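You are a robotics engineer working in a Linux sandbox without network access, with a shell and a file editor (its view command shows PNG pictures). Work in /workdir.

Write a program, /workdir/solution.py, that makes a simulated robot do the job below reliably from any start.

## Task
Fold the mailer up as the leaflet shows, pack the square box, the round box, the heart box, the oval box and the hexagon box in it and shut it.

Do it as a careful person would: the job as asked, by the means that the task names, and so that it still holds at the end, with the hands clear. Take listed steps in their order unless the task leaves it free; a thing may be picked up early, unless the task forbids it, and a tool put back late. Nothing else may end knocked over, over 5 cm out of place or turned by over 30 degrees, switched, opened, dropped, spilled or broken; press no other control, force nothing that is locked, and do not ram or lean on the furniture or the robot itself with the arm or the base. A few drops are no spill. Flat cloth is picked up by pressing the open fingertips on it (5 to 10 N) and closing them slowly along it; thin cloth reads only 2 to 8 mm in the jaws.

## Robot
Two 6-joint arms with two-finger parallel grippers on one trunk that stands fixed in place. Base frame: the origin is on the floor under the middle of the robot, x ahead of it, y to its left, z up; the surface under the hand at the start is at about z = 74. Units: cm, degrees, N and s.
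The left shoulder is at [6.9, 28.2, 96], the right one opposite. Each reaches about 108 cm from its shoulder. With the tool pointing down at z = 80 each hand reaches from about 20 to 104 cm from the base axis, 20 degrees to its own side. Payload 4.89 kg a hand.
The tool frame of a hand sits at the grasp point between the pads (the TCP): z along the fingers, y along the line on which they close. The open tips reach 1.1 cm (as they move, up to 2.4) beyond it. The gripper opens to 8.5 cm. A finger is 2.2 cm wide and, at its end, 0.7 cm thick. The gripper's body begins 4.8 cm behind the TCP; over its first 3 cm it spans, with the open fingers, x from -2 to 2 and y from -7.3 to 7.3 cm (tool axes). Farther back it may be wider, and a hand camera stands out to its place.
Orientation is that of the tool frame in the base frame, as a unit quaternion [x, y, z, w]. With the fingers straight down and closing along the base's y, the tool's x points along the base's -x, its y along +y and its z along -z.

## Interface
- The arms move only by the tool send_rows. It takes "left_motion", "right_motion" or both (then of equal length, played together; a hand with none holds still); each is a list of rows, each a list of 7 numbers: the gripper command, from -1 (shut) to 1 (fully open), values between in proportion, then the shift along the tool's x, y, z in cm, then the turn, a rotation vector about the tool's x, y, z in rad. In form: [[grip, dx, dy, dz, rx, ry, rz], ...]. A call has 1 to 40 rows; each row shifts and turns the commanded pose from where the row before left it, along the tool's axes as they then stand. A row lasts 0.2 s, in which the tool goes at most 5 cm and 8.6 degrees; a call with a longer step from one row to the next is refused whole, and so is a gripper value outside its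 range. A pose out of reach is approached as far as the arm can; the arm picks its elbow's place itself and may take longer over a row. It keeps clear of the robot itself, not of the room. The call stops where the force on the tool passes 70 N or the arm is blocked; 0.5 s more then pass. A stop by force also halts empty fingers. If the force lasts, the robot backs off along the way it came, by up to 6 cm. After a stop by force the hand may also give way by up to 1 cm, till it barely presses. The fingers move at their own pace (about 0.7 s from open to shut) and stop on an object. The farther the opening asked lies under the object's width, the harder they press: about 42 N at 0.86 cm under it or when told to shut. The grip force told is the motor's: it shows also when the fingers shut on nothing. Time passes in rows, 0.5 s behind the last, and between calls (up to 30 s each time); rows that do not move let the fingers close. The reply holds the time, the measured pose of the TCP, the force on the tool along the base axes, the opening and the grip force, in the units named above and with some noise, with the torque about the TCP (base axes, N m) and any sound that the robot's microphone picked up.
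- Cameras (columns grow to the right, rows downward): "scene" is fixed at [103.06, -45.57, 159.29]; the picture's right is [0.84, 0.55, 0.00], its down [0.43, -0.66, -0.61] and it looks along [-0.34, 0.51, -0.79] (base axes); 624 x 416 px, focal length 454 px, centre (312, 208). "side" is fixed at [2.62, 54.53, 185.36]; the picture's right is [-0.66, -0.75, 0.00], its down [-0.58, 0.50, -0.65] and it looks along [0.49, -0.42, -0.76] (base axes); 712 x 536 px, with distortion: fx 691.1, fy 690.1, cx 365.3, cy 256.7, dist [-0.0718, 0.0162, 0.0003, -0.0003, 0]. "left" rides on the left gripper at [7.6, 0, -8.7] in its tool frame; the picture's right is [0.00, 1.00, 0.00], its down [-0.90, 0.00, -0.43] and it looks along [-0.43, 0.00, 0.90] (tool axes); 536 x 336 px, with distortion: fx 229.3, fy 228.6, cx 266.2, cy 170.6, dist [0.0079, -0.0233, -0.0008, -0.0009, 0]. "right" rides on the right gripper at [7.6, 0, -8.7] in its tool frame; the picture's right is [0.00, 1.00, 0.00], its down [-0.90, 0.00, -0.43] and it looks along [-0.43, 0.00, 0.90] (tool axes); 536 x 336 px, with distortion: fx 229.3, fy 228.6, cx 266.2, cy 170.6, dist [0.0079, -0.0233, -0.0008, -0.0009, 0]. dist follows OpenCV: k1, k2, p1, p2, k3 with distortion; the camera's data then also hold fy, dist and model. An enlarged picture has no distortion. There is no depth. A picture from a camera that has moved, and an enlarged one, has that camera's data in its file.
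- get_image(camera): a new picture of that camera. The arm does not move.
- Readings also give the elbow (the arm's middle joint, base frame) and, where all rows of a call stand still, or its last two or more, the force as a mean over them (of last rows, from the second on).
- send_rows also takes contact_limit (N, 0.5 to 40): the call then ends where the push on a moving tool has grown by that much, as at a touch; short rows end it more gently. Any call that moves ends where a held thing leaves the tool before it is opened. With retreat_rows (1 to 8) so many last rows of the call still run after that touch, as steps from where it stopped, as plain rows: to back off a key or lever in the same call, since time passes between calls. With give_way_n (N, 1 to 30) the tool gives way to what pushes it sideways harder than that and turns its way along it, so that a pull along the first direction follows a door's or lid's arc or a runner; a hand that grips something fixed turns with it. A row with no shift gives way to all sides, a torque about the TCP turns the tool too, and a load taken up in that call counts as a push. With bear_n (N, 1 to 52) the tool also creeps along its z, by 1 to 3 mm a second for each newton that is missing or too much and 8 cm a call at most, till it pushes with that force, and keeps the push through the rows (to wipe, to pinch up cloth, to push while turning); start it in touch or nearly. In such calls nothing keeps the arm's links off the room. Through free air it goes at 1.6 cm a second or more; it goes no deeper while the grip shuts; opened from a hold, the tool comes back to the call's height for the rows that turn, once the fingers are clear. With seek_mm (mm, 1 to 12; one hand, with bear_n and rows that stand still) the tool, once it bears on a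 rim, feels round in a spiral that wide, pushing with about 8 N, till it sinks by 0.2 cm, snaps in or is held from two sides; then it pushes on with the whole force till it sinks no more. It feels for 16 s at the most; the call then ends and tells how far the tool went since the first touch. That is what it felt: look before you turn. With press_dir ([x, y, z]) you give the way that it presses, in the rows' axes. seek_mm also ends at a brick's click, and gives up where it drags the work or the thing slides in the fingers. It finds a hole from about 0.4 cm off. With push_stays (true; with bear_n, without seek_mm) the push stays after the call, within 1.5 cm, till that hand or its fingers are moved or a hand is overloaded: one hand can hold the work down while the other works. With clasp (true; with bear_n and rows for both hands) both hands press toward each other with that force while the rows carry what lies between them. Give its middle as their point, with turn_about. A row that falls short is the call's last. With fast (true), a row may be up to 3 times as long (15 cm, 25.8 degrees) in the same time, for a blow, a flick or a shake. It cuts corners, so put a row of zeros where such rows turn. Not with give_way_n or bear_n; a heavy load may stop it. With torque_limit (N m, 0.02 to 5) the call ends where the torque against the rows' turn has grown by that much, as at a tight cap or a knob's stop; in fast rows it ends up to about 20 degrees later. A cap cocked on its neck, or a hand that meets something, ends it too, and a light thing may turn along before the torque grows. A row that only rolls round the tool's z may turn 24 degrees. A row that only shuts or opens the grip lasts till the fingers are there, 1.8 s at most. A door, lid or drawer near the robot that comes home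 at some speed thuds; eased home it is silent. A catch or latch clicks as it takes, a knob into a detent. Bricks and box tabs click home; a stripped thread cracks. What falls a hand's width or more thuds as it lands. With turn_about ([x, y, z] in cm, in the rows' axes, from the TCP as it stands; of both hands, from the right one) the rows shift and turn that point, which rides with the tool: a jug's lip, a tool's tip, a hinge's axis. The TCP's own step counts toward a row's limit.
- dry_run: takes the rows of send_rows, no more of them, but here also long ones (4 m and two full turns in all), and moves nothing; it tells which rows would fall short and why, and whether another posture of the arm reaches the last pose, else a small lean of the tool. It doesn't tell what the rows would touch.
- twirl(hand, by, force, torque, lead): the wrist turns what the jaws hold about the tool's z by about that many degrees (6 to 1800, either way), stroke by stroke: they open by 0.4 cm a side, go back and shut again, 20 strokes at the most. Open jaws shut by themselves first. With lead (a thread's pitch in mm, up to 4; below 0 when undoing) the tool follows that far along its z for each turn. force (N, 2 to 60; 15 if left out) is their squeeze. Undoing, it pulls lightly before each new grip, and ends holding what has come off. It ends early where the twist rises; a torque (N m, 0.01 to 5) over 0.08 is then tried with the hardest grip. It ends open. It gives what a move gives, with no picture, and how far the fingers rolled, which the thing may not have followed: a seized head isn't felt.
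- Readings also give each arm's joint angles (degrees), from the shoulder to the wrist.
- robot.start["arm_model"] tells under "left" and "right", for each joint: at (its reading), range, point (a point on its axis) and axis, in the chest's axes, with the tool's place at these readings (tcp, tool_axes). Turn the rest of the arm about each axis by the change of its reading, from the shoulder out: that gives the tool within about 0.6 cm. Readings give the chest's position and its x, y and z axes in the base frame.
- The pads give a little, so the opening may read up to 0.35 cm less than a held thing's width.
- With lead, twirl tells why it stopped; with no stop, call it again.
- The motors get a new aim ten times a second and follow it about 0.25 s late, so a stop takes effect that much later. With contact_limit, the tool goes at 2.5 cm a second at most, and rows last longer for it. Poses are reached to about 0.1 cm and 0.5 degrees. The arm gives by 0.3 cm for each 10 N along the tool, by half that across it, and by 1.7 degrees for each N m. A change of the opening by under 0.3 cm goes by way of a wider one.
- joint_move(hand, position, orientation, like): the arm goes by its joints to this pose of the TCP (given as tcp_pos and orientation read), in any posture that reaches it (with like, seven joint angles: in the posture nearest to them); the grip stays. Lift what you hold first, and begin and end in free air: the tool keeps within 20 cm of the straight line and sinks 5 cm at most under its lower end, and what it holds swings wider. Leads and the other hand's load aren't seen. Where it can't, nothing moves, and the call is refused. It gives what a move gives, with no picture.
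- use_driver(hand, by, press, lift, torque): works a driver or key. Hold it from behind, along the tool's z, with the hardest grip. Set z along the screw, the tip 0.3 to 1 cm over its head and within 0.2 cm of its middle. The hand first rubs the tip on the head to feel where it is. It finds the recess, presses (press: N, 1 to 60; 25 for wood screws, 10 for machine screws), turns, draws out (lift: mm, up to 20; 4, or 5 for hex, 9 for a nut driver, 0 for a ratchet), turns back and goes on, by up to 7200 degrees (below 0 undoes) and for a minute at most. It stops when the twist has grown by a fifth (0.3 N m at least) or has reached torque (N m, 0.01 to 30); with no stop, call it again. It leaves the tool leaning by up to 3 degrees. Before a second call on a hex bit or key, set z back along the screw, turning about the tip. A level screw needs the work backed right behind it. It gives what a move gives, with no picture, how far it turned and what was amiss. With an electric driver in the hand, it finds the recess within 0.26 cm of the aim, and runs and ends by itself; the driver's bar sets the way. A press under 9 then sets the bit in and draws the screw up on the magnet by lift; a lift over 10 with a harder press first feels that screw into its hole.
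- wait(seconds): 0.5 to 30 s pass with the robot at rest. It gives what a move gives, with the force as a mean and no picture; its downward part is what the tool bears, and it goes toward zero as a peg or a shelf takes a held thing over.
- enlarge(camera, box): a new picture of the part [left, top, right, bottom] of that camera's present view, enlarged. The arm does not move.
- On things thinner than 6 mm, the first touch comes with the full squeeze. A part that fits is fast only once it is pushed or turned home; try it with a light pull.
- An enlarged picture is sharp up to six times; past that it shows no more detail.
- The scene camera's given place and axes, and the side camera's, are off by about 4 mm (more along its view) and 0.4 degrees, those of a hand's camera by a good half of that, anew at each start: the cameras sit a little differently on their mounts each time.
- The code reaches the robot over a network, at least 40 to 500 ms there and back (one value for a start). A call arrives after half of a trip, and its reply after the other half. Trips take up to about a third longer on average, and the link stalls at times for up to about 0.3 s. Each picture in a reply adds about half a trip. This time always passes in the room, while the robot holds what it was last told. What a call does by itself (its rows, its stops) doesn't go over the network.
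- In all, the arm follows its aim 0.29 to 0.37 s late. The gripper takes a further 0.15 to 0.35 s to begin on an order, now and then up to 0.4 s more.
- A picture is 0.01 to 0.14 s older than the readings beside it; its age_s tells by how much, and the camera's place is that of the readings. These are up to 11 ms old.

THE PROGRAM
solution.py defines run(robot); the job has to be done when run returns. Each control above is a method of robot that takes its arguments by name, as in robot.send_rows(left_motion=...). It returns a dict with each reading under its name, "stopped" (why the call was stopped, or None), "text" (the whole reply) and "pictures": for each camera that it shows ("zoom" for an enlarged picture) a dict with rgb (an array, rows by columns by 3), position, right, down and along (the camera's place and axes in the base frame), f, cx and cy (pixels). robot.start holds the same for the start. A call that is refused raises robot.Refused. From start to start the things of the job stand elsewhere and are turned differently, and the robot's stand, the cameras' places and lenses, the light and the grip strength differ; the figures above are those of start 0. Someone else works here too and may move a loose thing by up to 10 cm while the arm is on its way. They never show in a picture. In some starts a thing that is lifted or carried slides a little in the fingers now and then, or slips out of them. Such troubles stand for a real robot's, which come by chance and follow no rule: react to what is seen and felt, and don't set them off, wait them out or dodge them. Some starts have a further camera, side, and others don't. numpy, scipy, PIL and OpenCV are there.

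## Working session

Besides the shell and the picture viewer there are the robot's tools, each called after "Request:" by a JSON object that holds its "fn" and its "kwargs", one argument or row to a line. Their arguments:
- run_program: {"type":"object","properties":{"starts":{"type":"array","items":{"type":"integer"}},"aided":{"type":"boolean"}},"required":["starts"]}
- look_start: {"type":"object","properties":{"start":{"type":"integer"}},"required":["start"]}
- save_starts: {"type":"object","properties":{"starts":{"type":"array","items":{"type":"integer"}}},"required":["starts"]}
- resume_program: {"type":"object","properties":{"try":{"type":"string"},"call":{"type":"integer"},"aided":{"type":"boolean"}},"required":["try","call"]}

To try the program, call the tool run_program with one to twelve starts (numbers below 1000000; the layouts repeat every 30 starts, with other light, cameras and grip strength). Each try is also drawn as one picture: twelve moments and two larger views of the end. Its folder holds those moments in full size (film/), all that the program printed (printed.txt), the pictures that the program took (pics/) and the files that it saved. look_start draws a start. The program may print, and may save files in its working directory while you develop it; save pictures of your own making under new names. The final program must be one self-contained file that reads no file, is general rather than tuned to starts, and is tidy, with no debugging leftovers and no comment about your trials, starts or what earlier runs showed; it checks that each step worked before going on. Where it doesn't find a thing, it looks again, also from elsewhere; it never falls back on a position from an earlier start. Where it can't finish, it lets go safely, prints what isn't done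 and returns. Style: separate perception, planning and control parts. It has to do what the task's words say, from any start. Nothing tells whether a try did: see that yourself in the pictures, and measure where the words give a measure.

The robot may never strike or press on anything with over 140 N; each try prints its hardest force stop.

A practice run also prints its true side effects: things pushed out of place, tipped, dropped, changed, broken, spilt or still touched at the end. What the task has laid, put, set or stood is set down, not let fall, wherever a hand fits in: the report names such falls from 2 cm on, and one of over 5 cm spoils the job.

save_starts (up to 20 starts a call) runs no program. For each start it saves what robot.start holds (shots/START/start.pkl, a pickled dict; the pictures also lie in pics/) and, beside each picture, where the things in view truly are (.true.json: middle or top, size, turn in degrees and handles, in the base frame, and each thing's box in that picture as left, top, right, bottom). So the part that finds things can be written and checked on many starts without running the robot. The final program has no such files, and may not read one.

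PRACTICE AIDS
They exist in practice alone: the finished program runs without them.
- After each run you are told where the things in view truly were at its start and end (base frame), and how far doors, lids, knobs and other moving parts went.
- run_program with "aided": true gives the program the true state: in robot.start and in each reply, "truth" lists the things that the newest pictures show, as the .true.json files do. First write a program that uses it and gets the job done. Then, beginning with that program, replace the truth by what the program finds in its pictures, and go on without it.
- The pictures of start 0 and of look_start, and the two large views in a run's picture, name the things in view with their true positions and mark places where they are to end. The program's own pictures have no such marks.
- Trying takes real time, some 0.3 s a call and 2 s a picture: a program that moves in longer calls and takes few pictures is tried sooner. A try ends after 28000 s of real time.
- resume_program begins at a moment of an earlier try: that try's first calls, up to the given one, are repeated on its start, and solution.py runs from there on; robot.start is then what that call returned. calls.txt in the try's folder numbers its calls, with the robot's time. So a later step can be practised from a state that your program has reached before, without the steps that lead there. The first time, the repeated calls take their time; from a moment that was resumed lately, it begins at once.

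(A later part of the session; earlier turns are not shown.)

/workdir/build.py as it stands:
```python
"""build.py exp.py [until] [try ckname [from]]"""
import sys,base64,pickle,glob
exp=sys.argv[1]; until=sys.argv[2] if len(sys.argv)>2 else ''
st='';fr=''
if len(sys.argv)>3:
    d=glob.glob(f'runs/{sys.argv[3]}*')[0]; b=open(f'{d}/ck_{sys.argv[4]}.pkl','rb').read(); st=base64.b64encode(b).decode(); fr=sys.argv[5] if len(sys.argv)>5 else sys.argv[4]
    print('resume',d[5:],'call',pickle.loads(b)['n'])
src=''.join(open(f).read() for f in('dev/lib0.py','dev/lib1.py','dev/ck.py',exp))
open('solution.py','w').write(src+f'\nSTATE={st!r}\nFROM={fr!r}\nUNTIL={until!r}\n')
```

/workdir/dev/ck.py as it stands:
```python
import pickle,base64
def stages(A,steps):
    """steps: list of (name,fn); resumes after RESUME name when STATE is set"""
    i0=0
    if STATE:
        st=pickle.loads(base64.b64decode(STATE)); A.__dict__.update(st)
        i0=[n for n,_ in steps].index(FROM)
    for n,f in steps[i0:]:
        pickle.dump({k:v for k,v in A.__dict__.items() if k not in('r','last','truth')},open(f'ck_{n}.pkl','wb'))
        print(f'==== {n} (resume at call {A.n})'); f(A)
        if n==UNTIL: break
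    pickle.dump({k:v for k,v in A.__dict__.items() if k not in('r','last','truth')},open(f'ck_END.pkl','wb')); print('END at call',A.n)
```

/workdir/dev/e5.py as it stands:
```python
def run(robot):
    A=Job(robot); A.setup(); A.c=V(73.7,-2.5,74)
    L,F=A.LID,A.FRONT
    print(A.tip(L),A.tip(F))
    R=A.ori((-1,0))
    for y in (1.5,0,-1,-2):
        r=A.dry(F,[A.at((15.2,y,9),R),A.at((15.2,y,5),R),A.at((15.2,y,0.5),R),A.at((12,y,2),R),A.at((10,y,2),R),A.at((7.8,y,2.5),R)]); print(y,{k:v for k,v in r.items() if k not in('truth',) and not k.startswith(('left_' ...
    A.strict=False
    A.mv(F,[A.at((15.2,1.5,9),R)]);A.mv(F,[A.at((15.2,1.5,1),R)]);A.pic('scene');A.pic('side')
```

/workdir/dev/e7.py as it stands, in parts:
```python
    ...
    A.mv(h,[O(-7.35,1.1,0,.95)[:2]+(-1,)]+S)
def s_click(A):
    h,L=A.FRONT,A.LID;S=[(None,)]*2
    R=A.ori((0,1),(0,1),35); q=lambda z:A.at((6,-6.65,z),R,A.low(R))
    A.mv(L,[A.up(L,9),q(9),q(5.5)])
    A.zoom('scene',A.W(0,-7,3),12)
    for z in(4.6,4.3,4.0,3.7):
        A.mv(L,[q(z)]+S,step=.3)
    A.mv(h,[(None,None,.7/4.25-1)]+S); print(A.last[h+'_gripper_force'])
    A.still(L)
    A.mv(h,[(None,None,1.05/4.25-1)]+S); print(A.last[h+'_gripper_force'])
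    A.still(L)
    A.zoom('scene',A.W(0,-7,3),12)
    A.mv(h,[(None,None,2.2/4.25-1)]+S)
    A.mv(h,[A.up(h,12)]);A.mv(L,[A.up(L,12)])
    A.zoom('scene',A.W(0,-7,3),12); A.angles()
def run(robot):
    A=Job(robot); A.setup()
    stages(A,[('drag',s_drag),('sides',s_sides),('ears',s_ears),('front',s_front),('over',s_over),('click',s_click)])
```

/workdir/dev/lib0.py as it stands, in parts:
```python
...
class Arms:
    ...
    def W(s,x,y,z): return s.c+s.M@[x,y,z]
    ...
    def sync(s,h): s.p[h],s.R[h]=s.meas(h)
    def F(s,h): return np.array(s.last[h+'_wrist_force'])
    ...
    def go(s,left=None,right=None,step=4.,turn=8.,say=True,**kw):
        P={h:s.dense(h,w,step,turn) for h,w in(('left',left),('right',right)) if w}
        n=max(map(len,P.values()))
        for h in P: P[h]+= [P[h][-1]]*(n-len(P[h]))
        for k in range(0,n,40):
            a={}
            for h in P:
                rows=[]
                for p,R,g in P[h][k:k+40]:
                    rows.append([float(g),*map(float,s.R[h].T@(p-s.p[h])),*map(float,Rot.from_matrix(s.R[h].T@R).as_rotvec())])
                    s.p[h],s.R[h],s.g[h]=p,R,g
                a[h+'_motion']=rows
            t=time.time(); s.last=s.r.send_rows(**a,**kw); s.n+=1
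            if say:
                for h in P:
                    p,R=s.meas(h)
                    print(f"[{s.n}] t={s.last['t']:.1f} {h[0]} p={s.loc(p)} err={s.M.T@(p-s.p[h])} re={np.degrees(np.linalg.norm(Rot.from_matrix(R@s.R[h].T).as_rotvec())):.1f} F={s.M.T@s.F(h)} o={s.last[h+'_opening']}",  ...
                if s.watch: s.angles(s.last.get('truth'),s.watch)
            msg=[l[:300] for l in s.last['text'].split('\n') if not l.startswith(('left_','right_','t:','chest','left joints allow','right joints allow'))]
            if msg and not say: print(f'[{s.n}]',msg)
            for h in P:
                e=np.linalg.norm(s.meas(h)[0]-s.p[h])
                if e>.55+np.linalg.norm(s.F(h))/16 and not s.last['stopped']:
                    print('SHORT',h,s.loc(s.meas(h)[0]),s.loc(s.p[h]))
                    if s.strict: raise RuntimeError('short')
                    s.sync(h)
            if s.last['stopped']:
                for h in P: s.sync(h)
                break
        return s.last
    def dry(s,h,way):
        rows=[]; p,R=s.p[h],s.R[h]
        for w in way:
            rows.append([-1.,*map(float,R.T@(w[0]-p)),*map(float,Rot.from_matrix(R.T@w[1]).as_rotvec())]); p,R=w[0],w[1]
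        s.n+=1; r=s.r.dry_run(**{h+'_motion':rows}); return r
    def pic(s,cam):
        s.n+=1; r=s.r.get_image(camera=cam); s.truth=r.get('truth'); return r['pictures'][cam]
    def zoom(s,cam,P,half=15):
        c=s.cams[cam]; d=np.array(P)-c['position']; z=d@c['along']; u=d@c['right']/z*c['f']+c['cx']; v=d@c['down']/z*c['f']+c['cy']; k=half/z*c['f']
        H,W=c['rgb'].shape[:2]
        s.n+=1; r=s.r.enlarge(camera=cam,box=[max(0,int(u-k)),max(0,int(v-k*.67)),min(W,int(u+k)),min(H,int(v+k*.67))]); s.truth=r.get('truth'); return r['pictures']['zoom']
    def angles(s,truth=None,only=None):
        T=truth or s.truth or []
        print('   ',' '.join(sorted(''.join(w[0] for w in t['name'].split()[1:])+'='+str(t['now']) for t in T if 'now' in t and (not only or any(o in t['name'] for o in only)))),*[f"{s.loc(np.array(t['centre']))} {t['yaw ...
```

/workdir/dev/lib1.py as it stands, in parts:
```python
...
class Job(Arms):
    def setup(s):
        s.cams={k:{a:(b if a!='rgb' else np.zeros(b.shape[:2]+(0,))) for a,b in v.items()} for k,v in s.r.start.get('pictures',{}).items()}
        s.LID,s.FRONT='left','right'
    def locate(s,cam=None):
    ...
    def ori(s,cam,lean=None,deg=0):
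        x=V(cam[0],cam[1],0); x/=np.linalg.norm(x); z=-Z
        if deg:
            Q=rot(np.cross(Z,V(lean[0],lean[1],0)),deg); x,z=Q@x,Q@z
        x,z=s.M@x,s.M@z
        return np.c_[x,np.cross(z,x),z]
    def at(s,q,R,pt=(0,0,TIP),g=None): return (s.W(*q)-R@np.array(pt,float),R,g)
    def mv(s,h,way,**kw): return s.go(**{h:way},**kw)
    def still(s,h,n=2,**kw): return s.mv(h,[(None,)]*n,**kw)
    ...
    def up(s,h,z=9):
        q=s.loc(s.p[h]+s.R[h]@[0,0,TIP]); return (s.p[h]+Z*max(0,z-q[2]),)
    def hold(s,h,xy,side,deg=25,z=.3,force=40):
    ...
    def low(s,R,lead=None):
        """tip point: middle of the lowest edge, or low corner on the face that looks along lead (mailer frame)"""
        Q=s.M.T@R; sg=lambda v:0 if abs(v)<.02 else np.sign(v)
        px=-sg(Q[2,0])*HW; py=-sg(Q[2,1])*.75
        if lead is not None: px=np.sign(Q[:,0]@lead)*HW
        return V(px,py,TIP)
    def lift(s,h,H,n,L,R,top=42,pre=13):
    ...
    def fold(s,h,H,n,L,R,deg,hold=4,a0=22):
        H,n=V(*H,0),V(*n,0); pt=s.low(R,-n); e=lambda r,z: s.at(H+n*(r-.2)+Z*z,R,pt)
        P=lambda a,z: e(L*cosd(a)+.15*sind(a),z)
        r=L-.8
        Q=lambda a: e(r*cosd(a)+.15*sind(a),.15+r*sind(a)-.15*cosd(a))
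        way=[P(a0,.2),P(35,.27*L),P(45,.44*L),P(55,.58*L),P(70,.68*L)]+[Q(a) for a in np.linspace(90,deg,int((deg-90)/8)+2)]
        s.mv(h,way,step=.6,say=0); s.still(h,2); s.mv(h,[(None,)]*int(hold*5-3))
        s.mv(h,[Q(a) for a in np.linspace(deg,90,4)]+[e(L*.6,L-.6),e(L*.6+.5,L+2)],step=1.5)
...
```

Request:
{"fn": "resume_program", "kwargs": {
  "try": "023_start5",
  "call": 90,
  "aided": true
}}

```text
start 5: the program crashed; ended at 258 s after 13 calls; force stops 0; side effects: mailer front is still touched; mailer inner is still touched; picture: runs/025_start5/film.png
truly, at the start (base frame, cm): mailer middle [73.7, -2.5, 74.1], turned 0.0 degrees; square box middle [66.2, -36.5, 75.5], turned -59.0 degrees; mailer inside top [73.7, -2.3, 74.3], turned 0.0 degrees; round box middle [92.2, 17.1, 75.5], turned 73.0 degrees; heart box middle [89.2, -29.6, 75.3], turned 21.0 degrees; oval box middle [83.8, 35.6, 75.4], turned -90.0 degrees; hexagon box middle [74.8, -29.4, 75.5], turned 115.0 degrees; mailer left lid wing middle [63.5, 15.7, 74.1], turned to 0.0 degrees (shut 90.0, open 0.0); mailer lid flap middle [73.7, 23.7, 74.1], turned to 0.0 degrees (shut 90.0, open 0.0); mailer lid middle [73.7, 15.5, 74.1], turned to 0.0 degrees (shut 90.0, open 0.0); mailer left back ear middle [62.5, 6.7, 74.1], turned to 0.0 degrees (shut 90.0, open 0.0); mailer inner wall middle [73.7, -16.4, 74.1], turned to 0.0 degrees (shut 90.0, open 0.0); mailer wall top middle [73.7, -14.1, 74.1], turned to -0.0 degrees (shut 90.0, open 0.0); mailer back wall middle [73.7, 6.8, 74.1], turned to -0.0 degrees (shut 90.0, open 0.0); mailer front wall middle [73.7, -11.7, 74.1], turned to -0.0 degrees (shut 90.0, open 0.0); mailer left front ear middle [62.5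, -11.8, 74.1], turned to -0.0 degrees (shut 90.0, open 0.0)
truly, at the end (base frame, cm): mailer middle [71.1, -6.9, 74.2], turned 0.0 degrees; square box middle [66.2, -36.5, 75.5], turned -59.0 degrees; mailer inside top [71.1, -6.8, 74.3], turned 0.0 degrees; round box middle [92.2, 17.1, 75.5], turned 73.0 degrees; heart box middle [89.2, -29.6, 75.3], turned 21.0 degrees; oval box middle [83.8, 35.6, 75.4], turned -90.0 degrees; hexagon box middle [74.8, -29.4, 75.5], turned 115.0 degrees; mailer left front ear middle [64.3, -13.7, 76.3], turned to 89.9 degrees (shut 90.0, open 0.0); mailer inner wall middle [71.0, -13.5, 76.6], turned to 121.0 degrees (shut 90.0, open 0.0); mailer wall top middle [71.0, -13.7, 78.4], turned to 58.3 degrees (shut 90.0, open 0.0); mailer front wall middle [71.0, -14.1, 76.2], turned to 90.7 degrees (shut 90.0, open 0.0); mailer right front ear middle [77.7, -13.8, 76.3], turned to 89.9 degrees (shut 90.0, open 0.0); mailer left side middle [61.8, -6.9, 76.2], turned to 87.3 degrees (shut 90.0, open 0.0); mailer right side middle [80.3, -7.0, 76.2], turned to 87.3 degrees (shut 90.0, open 0.0); mailer left back ear middle [64.1, 0.3, 76.4], turned to 81.5 degrees (shut 90.0, open 0.0); mailer right back ear middle [78.0, 0.3, 76.4], turned to 79.4 degrees (shut 90.0, open 0.0)
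truly, parts that move: mailer left lid wing turns from 90 (shut) to 0 (open) degrees: 0 at the start, 0 to 0 on the way, 0 at the end; mailer lid flap turns from 90 (shut) to 0 (open) degrees: 0 at the start, 0 to 0 on the way, 0 at the end; mailer lid turns from 90 (shut) to 0 (open) degrees: 0 at the start, 0 to 0 on the way, 0 at the end; mailer left back ear turns from 90 (shut) to 0 (open) degrees: 0 at the start, 0 to 81.6 on the way, 81.5 at the end; mailer inner wall turns from 90 (shut) to 0 (open) degrees: 0 at the start, 0 to 122.6 on the way, 121 at the end; mailer wall top turns from 90 (shut) to 0 (open) degrees: -0 at the start, -0 to 58.3 on the way, 58.3 at the end; mailer back wall turns from 90 (shut) to 0 (open) degrees: -0 at the start, -0 to 0.2 on the way, 0 at the end; mailer front wall turns from 90 (shut) to 0 (open) degrees: -0 at the start, -0 to 91.3 on the way, 90.7 at the end
0.06 -0.23  0.38] re=0.2 F=[-1.09 -0.91  7.9 ] o=3.24 
    bw=0.2 fw=91.3 iw=51.0 lfe=97.2 ls=82.3 rs=82.3 wt=50.7 [-0.   0.1  0.1] 0.0 0
[96] t=246.7 r p=[-4.43 -5.84  5.21] err=[ 0.07 -0.09  0.58] re=0.3 F=[-1.01  1.69 12.8 ] o=3.32 
    bw=0.2 fw=88.7 iw=93.2 lfe=90.4 ls=83.5 rs=83.5 wt=43.1 [-0.   0.1  0.1] 0.0 0
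[97] ['stopped in row 1 (right hand): the held thing left the tool; the commanded pose is now the measured one']
[98] t=249.4 r p=[-4.38 -6.02  5.19] err=[ 0.03 -0.02  0.04] re=0.1 F=[-0.59 -1.1   5.  ] o=2.4 
    bw=0.1 fw=90.6 iw=94.6 lfe=92.5 ls=84.6 rs=84.6 wt=43.6 [-0.   0.1  0.1] 0.0 0
[99] t=252.1 r p=[-4.5  -6.14  3.54] err=[ 0.   -0.04 -0.04] re=0.4 F=[2.29 1.41 4.  ] o=2.54 
    bw=0.1 fw=88.7 iw=106.0 lfe=89.4 ls=85.7 rs=85.7 wt=48.7 [-0.   0.1  0.1] 0.0 0
[101] t=254.7 r p=[-4.43 -6.75  3.43] err=[ 0.07 -0.2  -0.09] re=0.9 F=[-0.48 -3.9   1.4 ] o=0.91 
    bw=0.0 fw=90.7 iw=122.6 lfe=89.9 ls=87.0 rs=87.0 wt=56.5 [0.1 0.1 0.1] 0.0 0
42.0
[102] t=256.1 r p=[-4.43 -6.86  3.43] err=[ 0.07  0.01 -0.09] re=0.5 F=[-1.32  2.89  2.7 ] o=0.91 
    bw=0.0 fw=90.7 iw=121.7 lfe=89.9 ls=87.2 rs=87.2 wt=57.5 [0.  0.  0.1] 0.0 0
==== click (resume at call 102)
[103] t=258.4 l p=[ 5.93 -6.14  9.65] err=[-0.07  0.04  1.56] re=0.8 F=[ 0.7 -0.7 -0.4] o=0.0 
    fw=90.7 iw=121.0 lfe=89.9 ls=87.3 rfe=89.9 rs=87.3 wt=58.3 [ 0.1 -0.1  0.2] 0.0 0
SHORT left [ 5.93 -6.14  9.65] [ 6.   -6.18  8.09]
Traceback (most recent call last):
  File "solution.py", line 259, in run
    stages(A,[('drag',s_drag),('sides',s_sides),('ears',s_ears),('front',s_front),('over',s_over),('click',s_click)])
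    ~~~~~~^^^^^^^^^^^^^^^^^^^^^^^^^^^^^^^^^^^^^^^^^^^^^^^^^^^^^^^^^^^^^^^^^^^^^^^^^^^^^^^^^^^^^^^^^^^^^^^^^^^^^^^^^^^
  File "solution.py", line 180, in stages
    print(f'==== {n} (resume at call {A.n})'); f(A)
                                               ~^^^
  File "solution.py", line 245, in s_click
    A.mv(L,[A.up(L,9),q(9),q(5.5)])
    ~~~~^^^^^^^^^^^^^^^^^^^^^^^^^^^
  File "solution.py", line 96, in mv
    def mv(s,h,way,**kw): return s.go(**{h:way},**kw)
                                 ~~~~^^^^^^^^^^^^^^^^
  File "solution.py", line 52, in go
    if s.strict: raise RuntimeError('short')
                 ^^^^^^^^^^^^^^^^^^^^^^^^^^^
RuntimeError: short
```

```bash
cd /workdir; ls runs/025_start5 runs/025_start5/film; tail -5 runs/025_start5/calls.txt | cut -c1-600
```

```text
runs/025_start5:
calls.txt
ck_click.pkl
ck_over.pkl
film
film.png
pics
printed.txt
solution.py

runs/025_start5/film:
00_231s.png
01_231s.png
02_244s.png
03_244s.png
04_244s.png
05_244s.png
06_258s.png
07_258s.png
08_258s.png
09_258s.png
10_258s.png
11_258s.png
99 252.1 s send_rows
100 253.1 s send_rows
101 254.7 s send_rows
102 256.1 s send_rows
103 258.4 s send_rows
```

View /workdir/runs/025_start5/film.png

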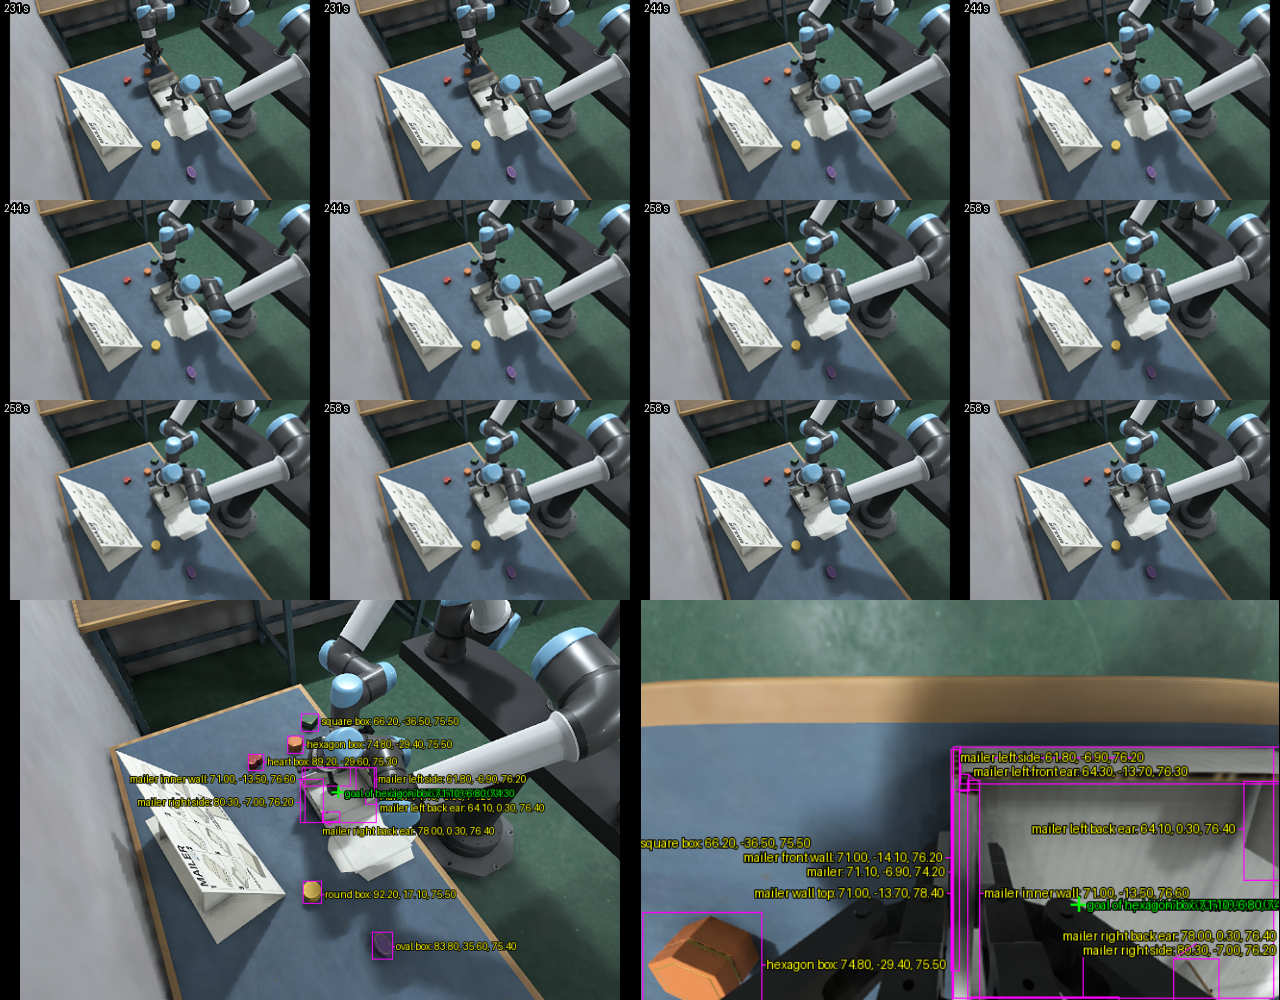

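```bash
cd /workdir; python3 - <<'E'
s=open('dev/e7.py').read()
s=s.replace("    A.mv(L,[A.up(L,9),q(9),q(5.5)])\n","""    A.strict=False
    A.mv(L,[A.up(L,9),q(9)]+S)
    for cam,lean,deg,x in(((0,1),(0,1),35,6),((0,1),(0,1),45,6),((0,1),(0,1),45,8),((-1,0),(0,1),45,7)):
        Q=A.ori(cam,lean,deg); r=A.dry(L,[A.at((x,-6.65,9),Q,A.low(Q)),A.at((x,-6.65,3.8),Q,A.low(Q))]); print(cam,lean,deg,x,r['text'][:600])
    A.mv(L,[q(5.5)],step=1); print(A.last['text'])
    A.still(L,5)
""")
open('dev/e7.py','w').write(s)
E
python3 build.py dev/e7.py - 025 click
```

```text
resume 025_start5 call 102
```

Request:
{"fn": "resume_program", "kwargs": {
  "try": "025_start5",
  "call": 102,
  "aided": true
}}

```text
start 5: the program ran to its end; ended at 280 s after 21 calls; force stops 0; side effects: none; picture: runs/026_start5/film.png
truly, at the start (base frame, cm): mailer middle [73.7, -2.5, 74.1], turned 0.0 degrees; square box middle [66.2, -36.5, 75.5], turned -59.0 degrees; mailer inside top [73.7, -2.3, 74.3], turned 0.0 degrees; round box middle [92.2, 17.1, 75.5], turned 73.0 degrees; heart box middle [89.2, -29.6, 75.3], turned 21.0 degrees; oval box middle [83.8, 35.6, 75.4], turned -90.0 degrees; hexagon box middle [74.8, -29.4, 75.5], turned 115.0 degrees; mailer left lid wing middle [63.5, 15.7, 74.1], turned to 0.0 degrees (shut 90.0, open 0.0); mailer lid flap middle [73.7, 23.7, 74.1], turned to 0.0 degrees (shut 90.0, open 0.0); mailer lid middle [73.7, 15.5, 74.1], turned to 0.0 degrees (shut 90.0, open 0.0); mailer left back ear middle [62.5, 6.7, 74.1], turned to 0.0 degrees (shut 90.0, open 0.0); mailer inner wall middle [73.7, -16.4, 74.1], turned to 0.0 degrees (shut 90.0, open 0.0); mailer wall top middle [73.7, -14.1, 74.1], turned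 to -0.0 degrees (shut 90.0, open 0.0); mailer back wall middle [73.7, 6.8, 74.1], turned to -0.0 degrees (shut 90.0, open 0.0); mailer front wall middle [73.7, -11.7, 74.1], turned to -0.0 degrees (shut 90.0, open 0.0); mailer left front ear middle [62.5, -11.8, 74.1], turned to -0.0 degrees (shut 90.0, open 0.0)
truly, at the end (base frame, cm): mailer middle [71.2, -7.1, 74.1], turned -2.0 degrees; square box middle [66.2, -36.5, 75.5], turned -59.0 degrees; mailer inside top [71.3, -6.9, 74.3], turned -2.0 degrees; round box middle [92.2, 17.1, 75.5], turned 73.0 degrees; heart box middle [89.2, -29.6, 75.3], turned 21.0 degrees; oval box middle [83.8, 35.6, 75.4], turned -90.0 degrees; hexagon box middle [74.8, -29.4, 75.5], turned 115.0 degrees; mailer inner wall middle [70.9, -15.0, 78.8], turned to 71.1 degrees (shut 90.0, open 0.0); mailer right front ear middle [77.7, -14.4, 76.3], turned to 84.5 degrees (shut 90.0, open 0.0); mailer wall top middle [70.9, -16.8, 77.7], turned to 34.2 degrees (shut 90.0, open 0.0); mailer left front ear middle [64.3, -13.9, 76.3], turned to 85.2 degrees (shut 90.0, open 0.0); mailer front wall middle [70.9, -15.5, 75.8], turned to 52.0 degrees (shut 90.0, open 0.0); mailer right side middle [80.5, -7.5, 76.2], turned to 86.8 degrees (shut 90.0, open 0.0); mailer left side middle [62.0, -6.7, 76.2], turned to 87.6 degrees (shut 90.0, open 0.0); mailer right back ear middle [78.5, -0.1, 76.3], turned to 79.4 degrees (shut 90.0, open 0.0); mailer left back ear middle [64.6, 0.3, 76.3], turned to 81.5 degrees (shut 90.0, open 0.0)
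truly, parts that move: mailer left lid wing turns from 90 (shut) to 0 (open) degrees: 0 at the start, 0 to 0 on the way, 0 at the end; mailer lid flap turns from 90 (shut) to 0 (open) degrees: 0 at the start, 0 to 0 on the way, 0 at the end; mailer lid turns from 90 (shut) to 0 (open) degrees: 0 at the start, 0 to 0 on the way, 0 at the end; mailer left back ear turns from 90 (shut) to 0 (open) degrees: 0 at the start, 0 to 81.6 on the way, 81.5 at the end; mailer inner wall turns from 90 (shut) to 0 (open) degrees: 0 at the start, 0 to 122.7 on the way, 71.1 at the end; mailer wall top turns from 90 (shut) to 0 (open) degrees: -0 at the start, -0 to 60.9 on the way, 34.2 at the end; mailer back wall turns from 90 (shut) to 0 (open) degrees: -0 at the start, -0.1 to 0.2 on the way, -0.1 at the end; mailer front wall turns from 90 (shut) to 0 (open) degrees: -0 at the start, -0 to 91.3 on the way, 52 at the end
tool's z of: [110.0, -240.0]
chest position: [-0.01, 0.02, 96.02]
chest axes: [[1.0, 0.0, 0.0001], [0.0, 1.0, 0.0], [-0.0001, 0.0, 1.0]]
[109] t=261.8 l p=[ 6.07 -6.11  8.13] err=[0.07 0.07 0.04] re=0.2 F=[0.1 0.2 0.7] o=0.02 
    fw=90.7 iw=121.3 lfe=89.9 ls=87.3 rfe=89.9 rs=87.3 wt=57.9 [0.1 0.  0.2] 0.0 1
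[111] t=263.9 l p=[ 6.07 -6.11  7.2 ] err=[0.07 0.07 0.01] re=0.2 F=[ 0.  -0.8  1.3] o=0.02 
    fw=90.7 iw=121.2 lfe=89.9 ls=87.4 rfe=89.9 rs=87.4 wt=58.0 [0.1 0.  0.2] 0.0 1
[112] t=265.3 l p=[ 6.07 -6.13  7.17] err=[0.07 0.05 0.28] re=0.4 F=[-1.2   0.69  6.  ] o=0.02 
    fw=90.7 iw=121.0 lfe=89.9 ls=87.4 rfe=89.9 rs=87.4 wt=58.3 [ 0.1 -0.1  0.2] 0.0 1
[113] t=266.7 l p=[ 6.08 -6.1   7.13] err=[0.08 0.08 0.54] re=0.2 F=[-2.01  1.99  9.2 ] o=0.02 
    fw=90.6 iw=120.6 lfe=89.9 ls=87.5 rfe=89.9 rs=87.5 wt=58.7 [ 0.1 -0.1  0.2] -1.0 1
[114] t=268.1 l p=[ 6.13 -6.05  7.08] err=[0.13 0.13 0.79] re=0.4 F=[-3.82  2.78 14.1 ] o=0.02 
    fw=90.6 iw=120.2 lfe=89.9 ls=87.5 rfe=89.9 rs=87.5 wt=59.1 [ 0.1 -0.1  0.2] -1.0 1
[115] t=270.2 r p=[-4.37 -6.92  4.53] err=[ 0.13 -0.05  1.01] re=0.7 F=[1.7  0.01 1.  ] o=0.94 
    fw=90.6 iw=119.0 lfe=90.0 ls=87.6 rfe=90.0 rs=87.6 wt=60.3 [ 0.1 -0.1  0.2] -1.0 1
SHORT right [-4.37 -6.92  4.53] [-4.5  -6.88  3.52]
9.3
[116] t=271.4 l p=[ 6.18 -6.05  7.05] err=[0.18 0.13 0.76] re=0.4 F=[-2.41  1.99 14.  ] o=0.02 
    fw=90.6 iw=118.9 lfe=90.0 ls=87.6 rfe=90.0 rs=87.6 wt=60.4 [ 0.1 -0.1  0.2] -1.0 1
[117] t=273.4 r p=[-4.38 -6.95  4.47] err=[-0.01 -0.03 -0.06] re=0.4 F=[ 1.3   0.01 -0.4 ] o=1.16 
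    fw=89.8 iw=112.7 lfe=89.5 ls=87.6 rfe=89.5 rs=87.6 wt=60.9 [ 0.1 -0.2  0.3] -1.0 1
3.5
[118] t=274.6 l p=[ 6.23 -6.    6.91] err=[0.23 0.18 0.62] re=0.3 F=[-0.62  3.2  11.  ] o=0.02 
    fw=89.8 iw=112.7 lfe=89.5 ls=87.6 rfe=89.5 rs=87.6 wt=60.9 [ 0.1 -0.2  0.3] -1.0 1
[120] t=276.7 r p=[-4.41 -6.9   4.54] err=[-0.04  0.02  0.01] re=0.3 F=[0.79 1.1  1.  ] o=2.26 
    fw=87.9 iw=97.6 lfe=89.3 ls=87.5 rfe=89.3 rs=87.5 wt=60.6 [ 0.1 -0.2  0.2] -1.0 0
[121] t=278.1 r p=[-4.45 -6.94 14.2 ] err=[-0.08 -0.02 -0.19] re=0.3 F=[ 0.3  0.1 -0.2] o=2.26 
    bw=-0.1 fw=82.0 iw=86.3 lfe=88.7 ls=87.6 rfe=88.7 rs=87.6 wt=46.1 [ 0.3 -0.3  0.2] -2.0 0
[122] t=279.3 l p=[ 6.07 -6.12 13.97] err=[0.07 0.06 0.01] re=0.1 F=[ 0.6 -0.7 -0.4] o=0.02 
    fw=52.0 iw=71.1 lfe=85.2 ls=87.6 rfe=84.5 rs=86.8 wt=34.2 [ 0.2 -0.3  0.1] -2.0 0
    fw=52.0 iw=71.1 lbe=81.5 lfe=85.2 ls=87.6 rbe=79.4 rfe=84.5 rs=86.8 wt=34.2 [ 0.2 -0.3  0.1] -2.0 0
END at call 123
```

```bash
cd /workdir; cat runs/026*/printed.txt
```

```text
==== click (resume at call 102)
[103] t=257.6 l p=[ 5.97 -6.14 13.07] err=[-0.03  0.04  1.48] re=0.8 F=[ 1.1   0.01 -0.1 ] o=0.02 
    fw=90.7 iw=121.5 lfe=89.9 ls=87.2 rfe=89.9 rs=87.2 wt=57.7 [0.1 0.  0.2] 0.0 1
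SHORT left [ 5.97 -6.14 13.07] [ 6.   -6.18 11.59]
(0, 1) (0, 1) 35 6 every row is in reach
(0, 1) (0, 1) 45 6 every row is in reach
(0, 1) (0, 1) 45 8 every row is in reach
(-1, 0) (0, 1) 45 7 every row is in reach
[108] t=260.0 l p=[ 6.06 -6.11  8.1 ] err=[0.06 0.07 0.01] re=0.2 F=[ 0.4 -0.4  0.2] o=0.02 
    fw=90.7 iw=121.4 lfe=89.9 ls=87.3 rfe=89.9 rs=87.3 wt=57.8 [0.1 0.  0.2] 0.0 1
t: 260.0
left_tcp_pos: [77.03, -12.94, 82.1]
left_orientation: [0.677, 0.672, -0.212, 0.213]
left_wrist_force: [0.4, -0.4, 0.2]
left_moment: [-0.01, 0.02, -0.01]
left_opening: 0.02
left_gripper_force: 24.3
left_joint angles: [20.6, 59.2, 0.0, 58.4, 131.6, 57.5, -65.7]
left_elbow: [39.85, 28.41, 117.78]
right_tcp_pos: [66.59, -13.67, 78.54]
right_orientation: [0.003, 1.0, 0.002, 0.002]
right_wrist_force: [0.1, -0.8, 4.3]
right_moment: [-0.1, 0.03, 0.0]
right_opening: 0.94
right_gripper_force: 40.5
right_joint angles: [13.4, 38.6, 0.0, 93.9, 132.7, 89.8, 13.8]
right_elbow: [31.47, -35.31, 128.99]
left joints allow a turn about the tool's z of: [110.0, -240.0]
chest position: [-0.01, 0.02, 96.02]
chest axes: [[1.0, 0.0, 0.0001], [0.0, 1.0, 0.0], [-0.0001, 0.0, 1.0]]
[109] t=261.8 l p=[ 6.07 -6.11  8.13] err=[0.07 0.07 0.04] re=0.2 F=[0.1 0.2 0.7] o=0.02 
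    fw=90.7 iw=121.3 lfe=89.9 ls=87.3 rfe=89.9 rs=87.3 wt=57.9 [0.1 0.  0.2] 0.0 1
[111] t=263.9 l p=[ 6.07 -6.11  7.2 ] err=[0.07 0.07 0.01] re=0.2 F=[ 0.  -0.8  1.3] o=0.02 
    fw=90.7 iw=121.2 lfe=89.9 ls=87.4 rfe=89.9 rs=87.4 wt=58.0 [0.1 0.  0.2] 0.0 1
[112] t=265.3 l p=[ 6.07 -6.13  7.17] err=[0.07 0.05 0.28] re=0.4 F=[-1.2   0.69  6.  ] o=0.02 
    fw=90.7 iw=121.0 lfe=89.9 ls=87.4 rfe=89.9 rs=87.4 wt=58.3 [ 0.1 -0.1  0.2] 0.0 1
[113] t=266.7 l p=[ 6.08 -6.1   7.13] err=[0.08 0.08 0.54] re=0.2 F=[-2.01  1.99  9.2 ] o=0.02 
    fw=90.6 iw=120.6 lfe=89.9 ls=87.5 rfe=89.9 rs=87.5 wt=58.7 [ 0.1 -0.1  0.2] -1.0 1
[114] t=268.1 l p=[ 6.13 -6.05  7.08] err=[0.13 0.13 0.79] re=0.4 F=[-3.82  2.78 14.1 ] o=0.02 
    fw=90.6 iw=120.2 lfe=89.9 ls=87.5 rfe=89.9 rs=87.5 wt=59.1 [ 0.1 -0.1  0.2] -1.0 1
[115] t=270.2 r p=[-4.37 -6.92  4.53] err=[ 0.13 -0.05  1.01] re=0.7 F=[1.7  0.01 1.  ] o=0.94 
    fw=90.6 iw=119.0 lfe=90.0 ls=87.6 rfe=90.0 rs=87.6 wt=60.3 [ 0.1 -0.1  0.2] -1.0 1
SHORT right [-4.37 -6.92  4.53] [-4.5  -6.88  3.52]
9.3
[116] t=271.4 l p=[ 6.18 -6.05  7.05] err=[0.18 0.13 0.76] re=0.4 F=[-2.41  1.99 14.  ] o=0.02 
    fw=90.6 iw=118.9 lfe=90.0 ls=87.6 rfe=90.0 rs=87.6 wt=60.4 [ 0.1 -0.1  0.2] -1.0 1
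[117] t=273.4 r p=[-4.38 -6.95  4.47] err=[-0.01 -0.03 -0.06] re=0.4 F=[ 1.3   0.01 -0.4 ] o=1.16 
    fw=89.8 iw=112.7 lfe=89.5 ls=87.6 rfe=89.5 rs=87.6 wt=60.9 [ 0.1 -0.2  0.3] -1.0 1
3.5
[118] t=274.6 l p=[ 6.23 -6.    6.91] err=[0.23 0.18 0.62] re=0.3 F=[-0.62  3.2  11.  ] o=0.02 
    fw=89.8 iw=112.7 lfe=89.5 ls=87.6 rfe=89.5 rs=87.6 wt=60.9 [ 0.1 -0.2  0.3] -1.0 1
[120] t=276.7 r p=[-4.41 -6.9   4.54] err=[-0.04  0.02  0.01] re=0.3 F=[0.79 1.1  1.  ] o=2.26 
    fw=87.9 iw=97.6 lfe=89.3 ls=87.5 rfe=89.3 rs=87.5 wt=60.6 [ 0.1 -0.2  0.2] -1.0 0
[121] t=278.1 r p=[-4.45 -6.94 14.2 ] err=[-0.08 -0.02 -0.19] re=0.3 F=[ 0.3  0.1 -0.2] o=2.26 
    bw=-0.1 fw=82.0 iw=86.3 lfe=88.7 ls=87.6 rfe=88.7 rs=87.6 wt=46.1 [ 0.3 -0.3  0.2] -2.0 0
[122] t=279.3 l p=[ 6.07 -6.12 13.97] err=[0.07 0.06 0.01] re=0.1 F=[ 0.6 -0.7 -0.4] o=0.02 
    fw=52.0 iw=71.1 lfe=85.2 ls=87.6 rfe=84.5 rs=86.8 wt=34.2 [ 0.2 -0.3  0.1] -2.0 0
    fw=52.0 iw=71.1 lbe=81.5 lfe=85.2 ls=87.6 rbe=79.4 rfe=84.5 rs=86.8 wt=34.2 [ 0.2 -0.3  0.1] -2.0 0
END at call 123
```

```bash
cd /workdir; python3 - <<'E'
s=open('dev/lib0.py').read()
s=s.replace("""                for h in P: s.sync(h)
                break""","""                for h in('left','right'): s.sync(h)
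                break""")
s=s.replace("if e>.55+np.linalg.norm(s.F(h))/16 and","if e>.5+np.linalg.norm(s.F(h))/14 and")
open('dev/lib0.py','w').write(s)
s=open('dev/e7.py').read()
i=s.index('def s_click'); j=s.index('def run(')
s=s[:i]+'''def s_click(A):
    h,L=A.FRONT,A.LID;S=[(None,)]*2; A.strict=False
    R=A.ori((0,1),(0,1),25); q=lambda z:A.at((6,-6.6,z),R,A.low(R))
    A.mv(L,[A.up(L,9),q(9)]+S)
    A.mv(L,[q(5.5)]+S)
    for z in(4.0,3.5,3.0,2.5,2.0):
        A.mv(L,[q(z)]+S,step=.3)
        if A.F(L)[2]>45: break
    A.zoom('scene',A.W(0,-7,3),12)
    A.mv(h,[(None,None,.7/4.25-1)]+S); print(A.last[h+'_gripper_force'])
    A.still(L)
    A.mv(h,[(None,None,1.05/4.25-1)]+S); print(A.last[h+'_gripper_force'])
    A.still(L)
    A.zoom('scene',A.W(0,-7,3),12)
    A.mv(h,[(None,None,2.2/4.25-1)]+S)
    A.mv(h,[A.up(h,12)]);A.mv(L,[A.up(L,12)])
    A.zoom('scene',A.W(0,-7,3),12); A.angles()
'''+s[j:]
open('dev/e7.py','w').write(s)
E
python3 build.py dev/e7.py - 025 click
```

```text
resume 025_start5 call 102
```

Request:
{"fn": "resume_program", "kwargs": {
  "try": "025_start5",
  "call": 102,
  "aided": true
}}

```text
start 5: the program ran to its end; ended at 280 s after 17 calls; force stops 0; side effects: none; picture: runs/027_start5/film.png
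truly, at the start (base frame, cm): mailer middle [73.7, -2.5, 74.1], turned 0.0 degrees; square box middle [66.2, -36.5, 75.5], turned -59.0 degrees; mailer inside top [73.7, -2.3, 74.3], turned 0.0 degrees; round box middle [92.2, 17.1, 75.5], turned 73.0 degrees; heart box middle [89.2, -29.6, 75.3], turned 21.0 degrees; oval box middle [83.8, 35.6, 75.4], turned -90.0 degrees; hexagon box middle [74.8, -29.4, 75.5], turned 115.0 degrees; mailer left lid wing middle [63.5, 15.7, 74.1], turned to 0.0 degrees (shut 90.0, open 0.0); mailer lid flap middle [73.7, 23.7, 74.1], turned to 0.0 degrees (shut 90.0, open 0.0); mailer lid middle [73.7, 15.5, 74.1], turned to 0.0 degrees (shut 90.0, open 0.0); mailer left back ear middle [62.5, 6.7, 74.1], turned to 0.0 degrees (shut 90.0, open 0.0); mailer inner wall middle [73.7, -16.4, 74.1], turned to 0.0 degrees (shut 90.0, open 0.0); mailer wall top middle [73.7, -14.1, 74.1], turned to -0.0 degrees (shut 90.0, open 0.0); mailer back wall middle [73.7, 6.8, 74.1], turned to -0.0 degrees (shut 90.0, open 0.0); mailer front wall middle [73.7, -11.7, 74.1], turned to -0.0 degrees (shut 90.0, open 0.0); mailer left front ear middle [62.5, -11.8, 74.1], turned to -0.0 degrees (shut 90.0, open 0.0)
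truly, at the end (base frame, cm): mailer middle [71.3, -7.0, 74.2], turned -1.0 degrees; square box middle [66.2, -36.5, 75.5], turned -59.0 degrees; mailer inside top [71.3, -6.8, 74.3], turned -1.0 degrees; round box middle [92.2, 17.1, 75.5], turned 73.0 degrees; heart box middle [89.2, -29.6, 75.3], turned 21.0 degrees; oval box middle [83.8, 35.6, 75.4], turned -90.0 degrees; hexagon box middle [74.8, -29.4, 75.5], turned 115.0 degrees; mailer wall top middle [71.2, -13.8, 78.2], turned to 93.3 degrees (shut 90.0, open 0.0); mailer right front ear middle [77.8, -13.9, 76.2], turned to 89.5 degrees (shut 90.0, open 0.0); mailer left front ear middle [64.6, -13.7, 76.2], turned to 89.5 degrees (shut 90.0, open 0.0); mailer front wall middle [71.2, -14.2, 76.2], turned to 89.3 degrees (shut 90.0, open 0.0); mailer inner wall middle [71.2, -13.4, 76.2], turned to 85.7 degrees (shut 90.0, open 0.0); mailer right side middle [80.5, -7.1, 76.2], turned to 89.8 degrees (shut 90.0, open 0.0); mailer left side middle [62.2, -6.8, 76.2], turned to 89.8 degrees (shut 90.0, open 0.0); mailer right back ear middle [78.3, 0.1, 76.2], turned to 79.4 degrees (shut 90.0, open 0.0); mailer left back ear middle [64.6, 0.3, 76.2], turned to 81.6 degrees (shut 90.0, open 0.0)
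truly, parts that move: mailer left lid wing turns from 90 (shut) to 0 (open) degrees: 0 at the start, 0 to 0 on the way, 0 at the end; mailer lid flap turns from 90 (shut) to 0 (open) degrees: 0 at the start, 0 to 0 on the way, 0 at the end; mailer lid turns from 90 (shut) to 0 (open) degrees: 0 at the start, 0 to 0 on the way, 0 at the end; mailer left back ear turns from 90 (shut) to 0 (open) degrees: 0 at the start, 0 to 81.6 on the way, 81.6 at the end; mailer inner wall turns from 90 (shut) to 0 (open) degrees: 0 at the start, 0 to 122.7 on the way, 85.7 at the end; mailer wall top turns from 90 (shut) to 0 (open) degrees: -0 at the start, -0 to 95.2 on the way, 93.3 at the end; mailer back wall turns from 90 (shut) to 0 (open) degrees: -0 at the start, -1.1 to -0 on the way, -1.1 at the end; mailer front wall turns from 90 (shut) to 0 (open) degrees: -0 at the start, -0 to 90.7 on the way, 89.3 at the end
.2 ] o=0.02 
    bw=-0.6 fw=90.7 iw=121.3 lfe=89.9 ls=87.3 rs=87.3 wt=57.9 [ 0.  -0.1  0.3] 0.0 1
[105] t=261.4 l p=[ 6.04 -6.51  7.19] err=[0.04 0.08 0.56] re=0.2 F=[-2.21  1.09 11.6 ] o=0.02 
    bw=-0.6 fw=90.7 iw=120.9 lfe=89.9 ls=87.4 rs=87.4 wt=58.4 [ 0.1 -0.1  0.2] -1.0 1
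[106] t=263.0 l p=[ 6.06 -6.52  7.16] err=[0.06 0.07 1.03] re=0.3 F=[-5.32  3.27 19.9 ] o=0.02 
    bw=-0.6 fw=90.6 iw=120.3 lfe=89.9 ls=87.5 rs=87.5 wt=58.9 [ 0.1 -0.1  0.2] -1.0 1
[107] t=264.6 l p=[ 6.08 -6.53  7.15] err=[0.08 0.06 1.52] re=0.5 F=[-7.43  4.86 28.  ] o=0.02 
    bw=-0.6 fw=90.6 iw=119.8 lfe=89.9 ls=87.5 rs=87.5 wt=59.5 [ 0.1 -0.1  0.3] -1.0 1
[108] t=266.2 l p=[ 6.1  -6.5   7.13] err=[0.1  0.09 2.  ] re=0.7 F=[-10.42   3.04  38.2 ] o=0.02 
    bw=-0.6 fw=90.6 iw=119.4 lfe=90.0 ls=87.6 rs=87.6 wt=60.0 [ 0.1 -0.1  0.3] -1.0 1
[109] t=267.8 l p=[ 6.12 -6.53  7.11] err=[0.12 0.06 2.48] re=0.8 F=[-11.73   5.23  46.  ] o=0.02 
    bw=-0.6 fw=90.6 iw=118.7 lfe=89.9 ls=87.6 rs=87.6 wt=60.7 [ 0.2 -0.1  0.3] -1.0 1
[111] t=270.7 r p=[-4.28 -7.02  4.43] err=[ 0.22 -0.15  0.91] re=1.1 F=[ 0.6 -0.3 -0.1] o=0.98 ['heard: click, click']
    fw=89.7 iw=91.7 lfe=89.5 ls=89.0 rfe=89.5 rs=89.0 wt=89.0 [ 0.2 -0.1  0.3] -1.0 1
SHORT right [-4.28 -7.02  4.43] [-4.5  -6.88  3.52]
12.0
[112] t=271.9 l p=[ 6.21 -6.51  6.81] err=[0.21 0.08 2.18] re=0.8 F=[-7.33  4.66 39.3 ] o=0.02 
    fw=89.7 iw=90.5 lfe=89.5 ls=89.0 rfe=89.5 rs=89.0 wt=90.2 [ 0.3 -0.2  0.3] -1.0 1
[113] t=274.0 r p=[-4.32 -6.95  4.49] err=[-0.04  0.07  0.06] re=0.4 F=[-0.39 -1.9   0.1 ] o=1.06 
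    fw=89.6 iw=85.6 lfe=89.5 ls=89.7 rfe=89.5 rs=89.7 wt=95.0 [ 0.3 -0.2  0.2] -1.0 1
1.2
[114] t=275.2 l p=[ 6.23 -6.51  6.77] err=[0.23 0.08 2.14] re=0.9 F=[-6.03  4.67 38.6 ] o=0.02 
    fw=89.5 iw=85.5 lfe=89.5 ls=89.8 rfe=89.5 rs=89.8 wt=95.1 [ 0.3 -0.2  0.2] -1.0 1
[116] t=277.2 r p=[-4.29 -6.98  4.46] err=[-0.01  0.04  0.03] re=0.3 F=[-0.3  0.4 -0.5] o=2.26 
    fw=89.4 iw=85.4 lfe=89.5 ls=89.8 rfe=89.5 rs=89.8 wt=95.2 [ 0.3 -0.2  0.2] -1.0 1
[117] t=278.6 r p=[-4.49 -6.84 14.42] err=[-0.21  0.19  0.03] re=0.7 F=[ 0.  -0.3 -0.4] o=2.26 
    bw=-1.1 fw=89.4 iw=85.3 lfe=89.5 ls=89.8 rfe=89.5 rs=89.8 wt=95.2 [ 0.3 -0.2  0.2] -1.0 1
[118] t=280.0 l p=[ 6.12 -6.43 14.2 ] err=[0.12 0.16 0.03] re=0.1 F=[-0.7 -0.5  0.3] o=0.02 
    fw=89.3 iw=85.7 lfe=89.5 ls=89.8 rfe=89.5 rs=89.8 wt=93.3 [ 0.3 -0.2  0.2] -1.0 0
    fw=89.3 iw=85.7 lbe=81.6 lfe=89.5 ls=89.8 rbe=79.4 rfe=89.5 rs=89.8 wt=93.3 [ 0.3 -0.2  0.2] -1.0 0
END at call 119
```

```bash
cd /workdir; head -24 runs/027*/printed.txt
```

```text
==== click (resume at call 102)
[103] t=257.6 l p=[ 5.97 -6.57 13.15] err=[-0.03  0.02  1.52] re=0.8 F=[-0.2 -0.4  0.1] o=0.02 
    bw=-0.5 fw=90.7 iw=121.5 lfe=89.9 ls=87.2 rs=87.2 wt=57.7 [0.  0.  0.3] 0.0 1
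SHORT left [ 5.97 -6.57 13.15] [ 6.   -6.59 11.63]
[104] t=259.2 l p=[ 6.08 -6.54  8.2 ] err=[0.08 0.05 0.07] re=0.3 F=[1.59 2.11 1.2 ] o=0.02 
    bw=-0.6 fw=90.7 iw=121.3 lfe=89.9 ls=87.3 rs=87.3 wt=57.9 [ 0.  -0.1  0.3] 0.0 1
[105] t=261.4 l p=[ 6.04 -6.51  7.19] err=[0.04 0.08 0.56] re=0.2 F=[-2.21  1.09 11.6 ] o=0.02 
    bw=-0.6 fw=90.7 iw=120.9 lfe=89.9 ls=87.4 rs=87.4 wt=58.4 [ 0.1 -0.1  0.2] -1.0 1
[106] t=263.0 l p=[ 6.06 -6.52  7.16] err=[0.06 0.07 1.03] re=0.3 F=[-5.32  3.27 19.9 ] o=0.02 
    bw=-0.6 fw=90.6 iw=120.3 lfe=89.9 ls=87.5 rs=87.5 wt=58.9 [ 0.1 -0.1  0.2] -1.0 1
[107] t=264.6 l p=[ 6.08 -6.53  7.15] err=[0.08 0.06 1.52] re=0.5 F=[-7.43  4.86 28.  ] o=0.02 
    bw=-0.6 fw=90.6 iw=119.8 lfe=89.9 ls=87.5 rs=87.5 wt=59.5 [ 0.1 -0.1  0.3] -1.0 1
[108] t=266.2 l p=[ 6.1  -6.5   7.13] err=[0.1  0.09 2.  ] re=0.7 F=[-10.42   3.04  38.2 ] o=0.02 
    bw=-0.6 fw=90.6 iw=119.4 lfe=90.0 ls=87.6 rs=87.6 wt=60.0 [ 0.1 -0.1  0.3] -1.0 1
[109] t=267.8 l p=[ 6.12 -6.53  7.11] err=[0.12 0.06 2.48] re=0.8 F=[-11.73   5.23  46.  ] o=0.02 
    bw=-0.6 fw=90.6 iw=118.7 lfe=89.9 ls=87.6 rs=87.6 wt=60.7 [ 0.2 -0.1  0.3] -1.0 1
[111] t=270.7 r p=[-4.28 -7.02  4.43] err=[ 0.22 -0.15  0.91] re=1.1 F=[ 0.6 -0.3 -0.1] o=0.98 ['heard: click, click']
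    fw=89.7 iw=91.7 lfe=89.5 ls=89.0 rfe=89.5 rs=89.0 wt=89.0 [ 0.2 -0.1  0.3] -1.0 1
SHORT right [-4.28 -7.02  4.43] [-4.5  -6.88  3.52]
12.0
[112] t=271.9 l p=[ 6.21 -6.51  6.81] err=[0.21 0.08 2.18] re=0.8 F=[-7.33  4.66 39.3 ] o=0.02 
    fw=89.7 iw=90.5 lfe=89.5 ls=89.0 rfe=89.5 rs=89.0 wt=90.2 [ 0.3 -0.2  0.3] -1.0 1
[113] t=274.0 r p=[-4.32 -6.95  4.49] err=[-0.04  0.07  0.06] re=0.4 F=[-0.39 -1.9   0.1 ] o=1.06 
    fw=89.6 iw=85.6 lfe=89.5 ls=89.7 rfe=89.5 rs=89.7 wt=95.0 [ 0.3 -0.2  0.2] -1.0 1
```

```bash
cd /workdir; python3 - <<'E'
s=open('dev/e7.py').read()
j=s.index('def run(')
s=s[:j]+'''def s_wings(A):
    L,F=A.LID,A.FRONT; A.strict=True
    A.mv(F,[A.at((0,-14,16),A.ori((0,-1),(0,-1),20),g=-1)],say=0)
    A.mv(L,[A.at((0,22,22),A.ori((0,1),(0,1),10),g=1)],say=0); A.locate(L); A.watch=['wing','flap','back wall','lid']
    A.hold(F,(0,14),-1,deg=20,force=40)
    for sx in(-1,1):
        A.lift(L,(sx*8.7,17.5),(sx,0),3.3,A.ori((-1,0),(0,1),8),pre=13,top=45)
        A.fold(L,(sx*8.7,19.5),(sx,0),3.3,A.ori((-1,0),(0,1),30),170,hold=8)
def s_flap(A):
    L,F=A.LID,A.FRONT
    A.lift(L,(0,24.58),(0,1),3.3,A.ori((0,1),(0,1),2),pre=16,top=48)
    A.fold(L,(0,24.58),(0,1),3.3,A.ori((0,1),(0,1),30),190,hold=8)
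    A.mv(F,[A.up(F),A.at((0,-14,16),A.ori((0,-1),(0,-1),20),g=-1)],say=0)
    A.mv(L,[A.at((0,22,22),A.ori((0,1),(0,1),10),g=1)],say=0); A.pic(L); A.angles()
    A.zoom('scene',A.W(0,8,3),22)
def run(robot):
    A=Job(robot); A.setup()
    stages(A,[('drag',s_drag),('sides',s_sides),('ears',s_ears),('front',s_front),('over',s_over),('click',s_click),('wings',s_wings),('flap',s_flap)])
'''
open('dev/e7.py','w').write(s)
E
python3 build.py dev/e7.py - 027 END wings
```

```text
resume 027_start5 call 119
```

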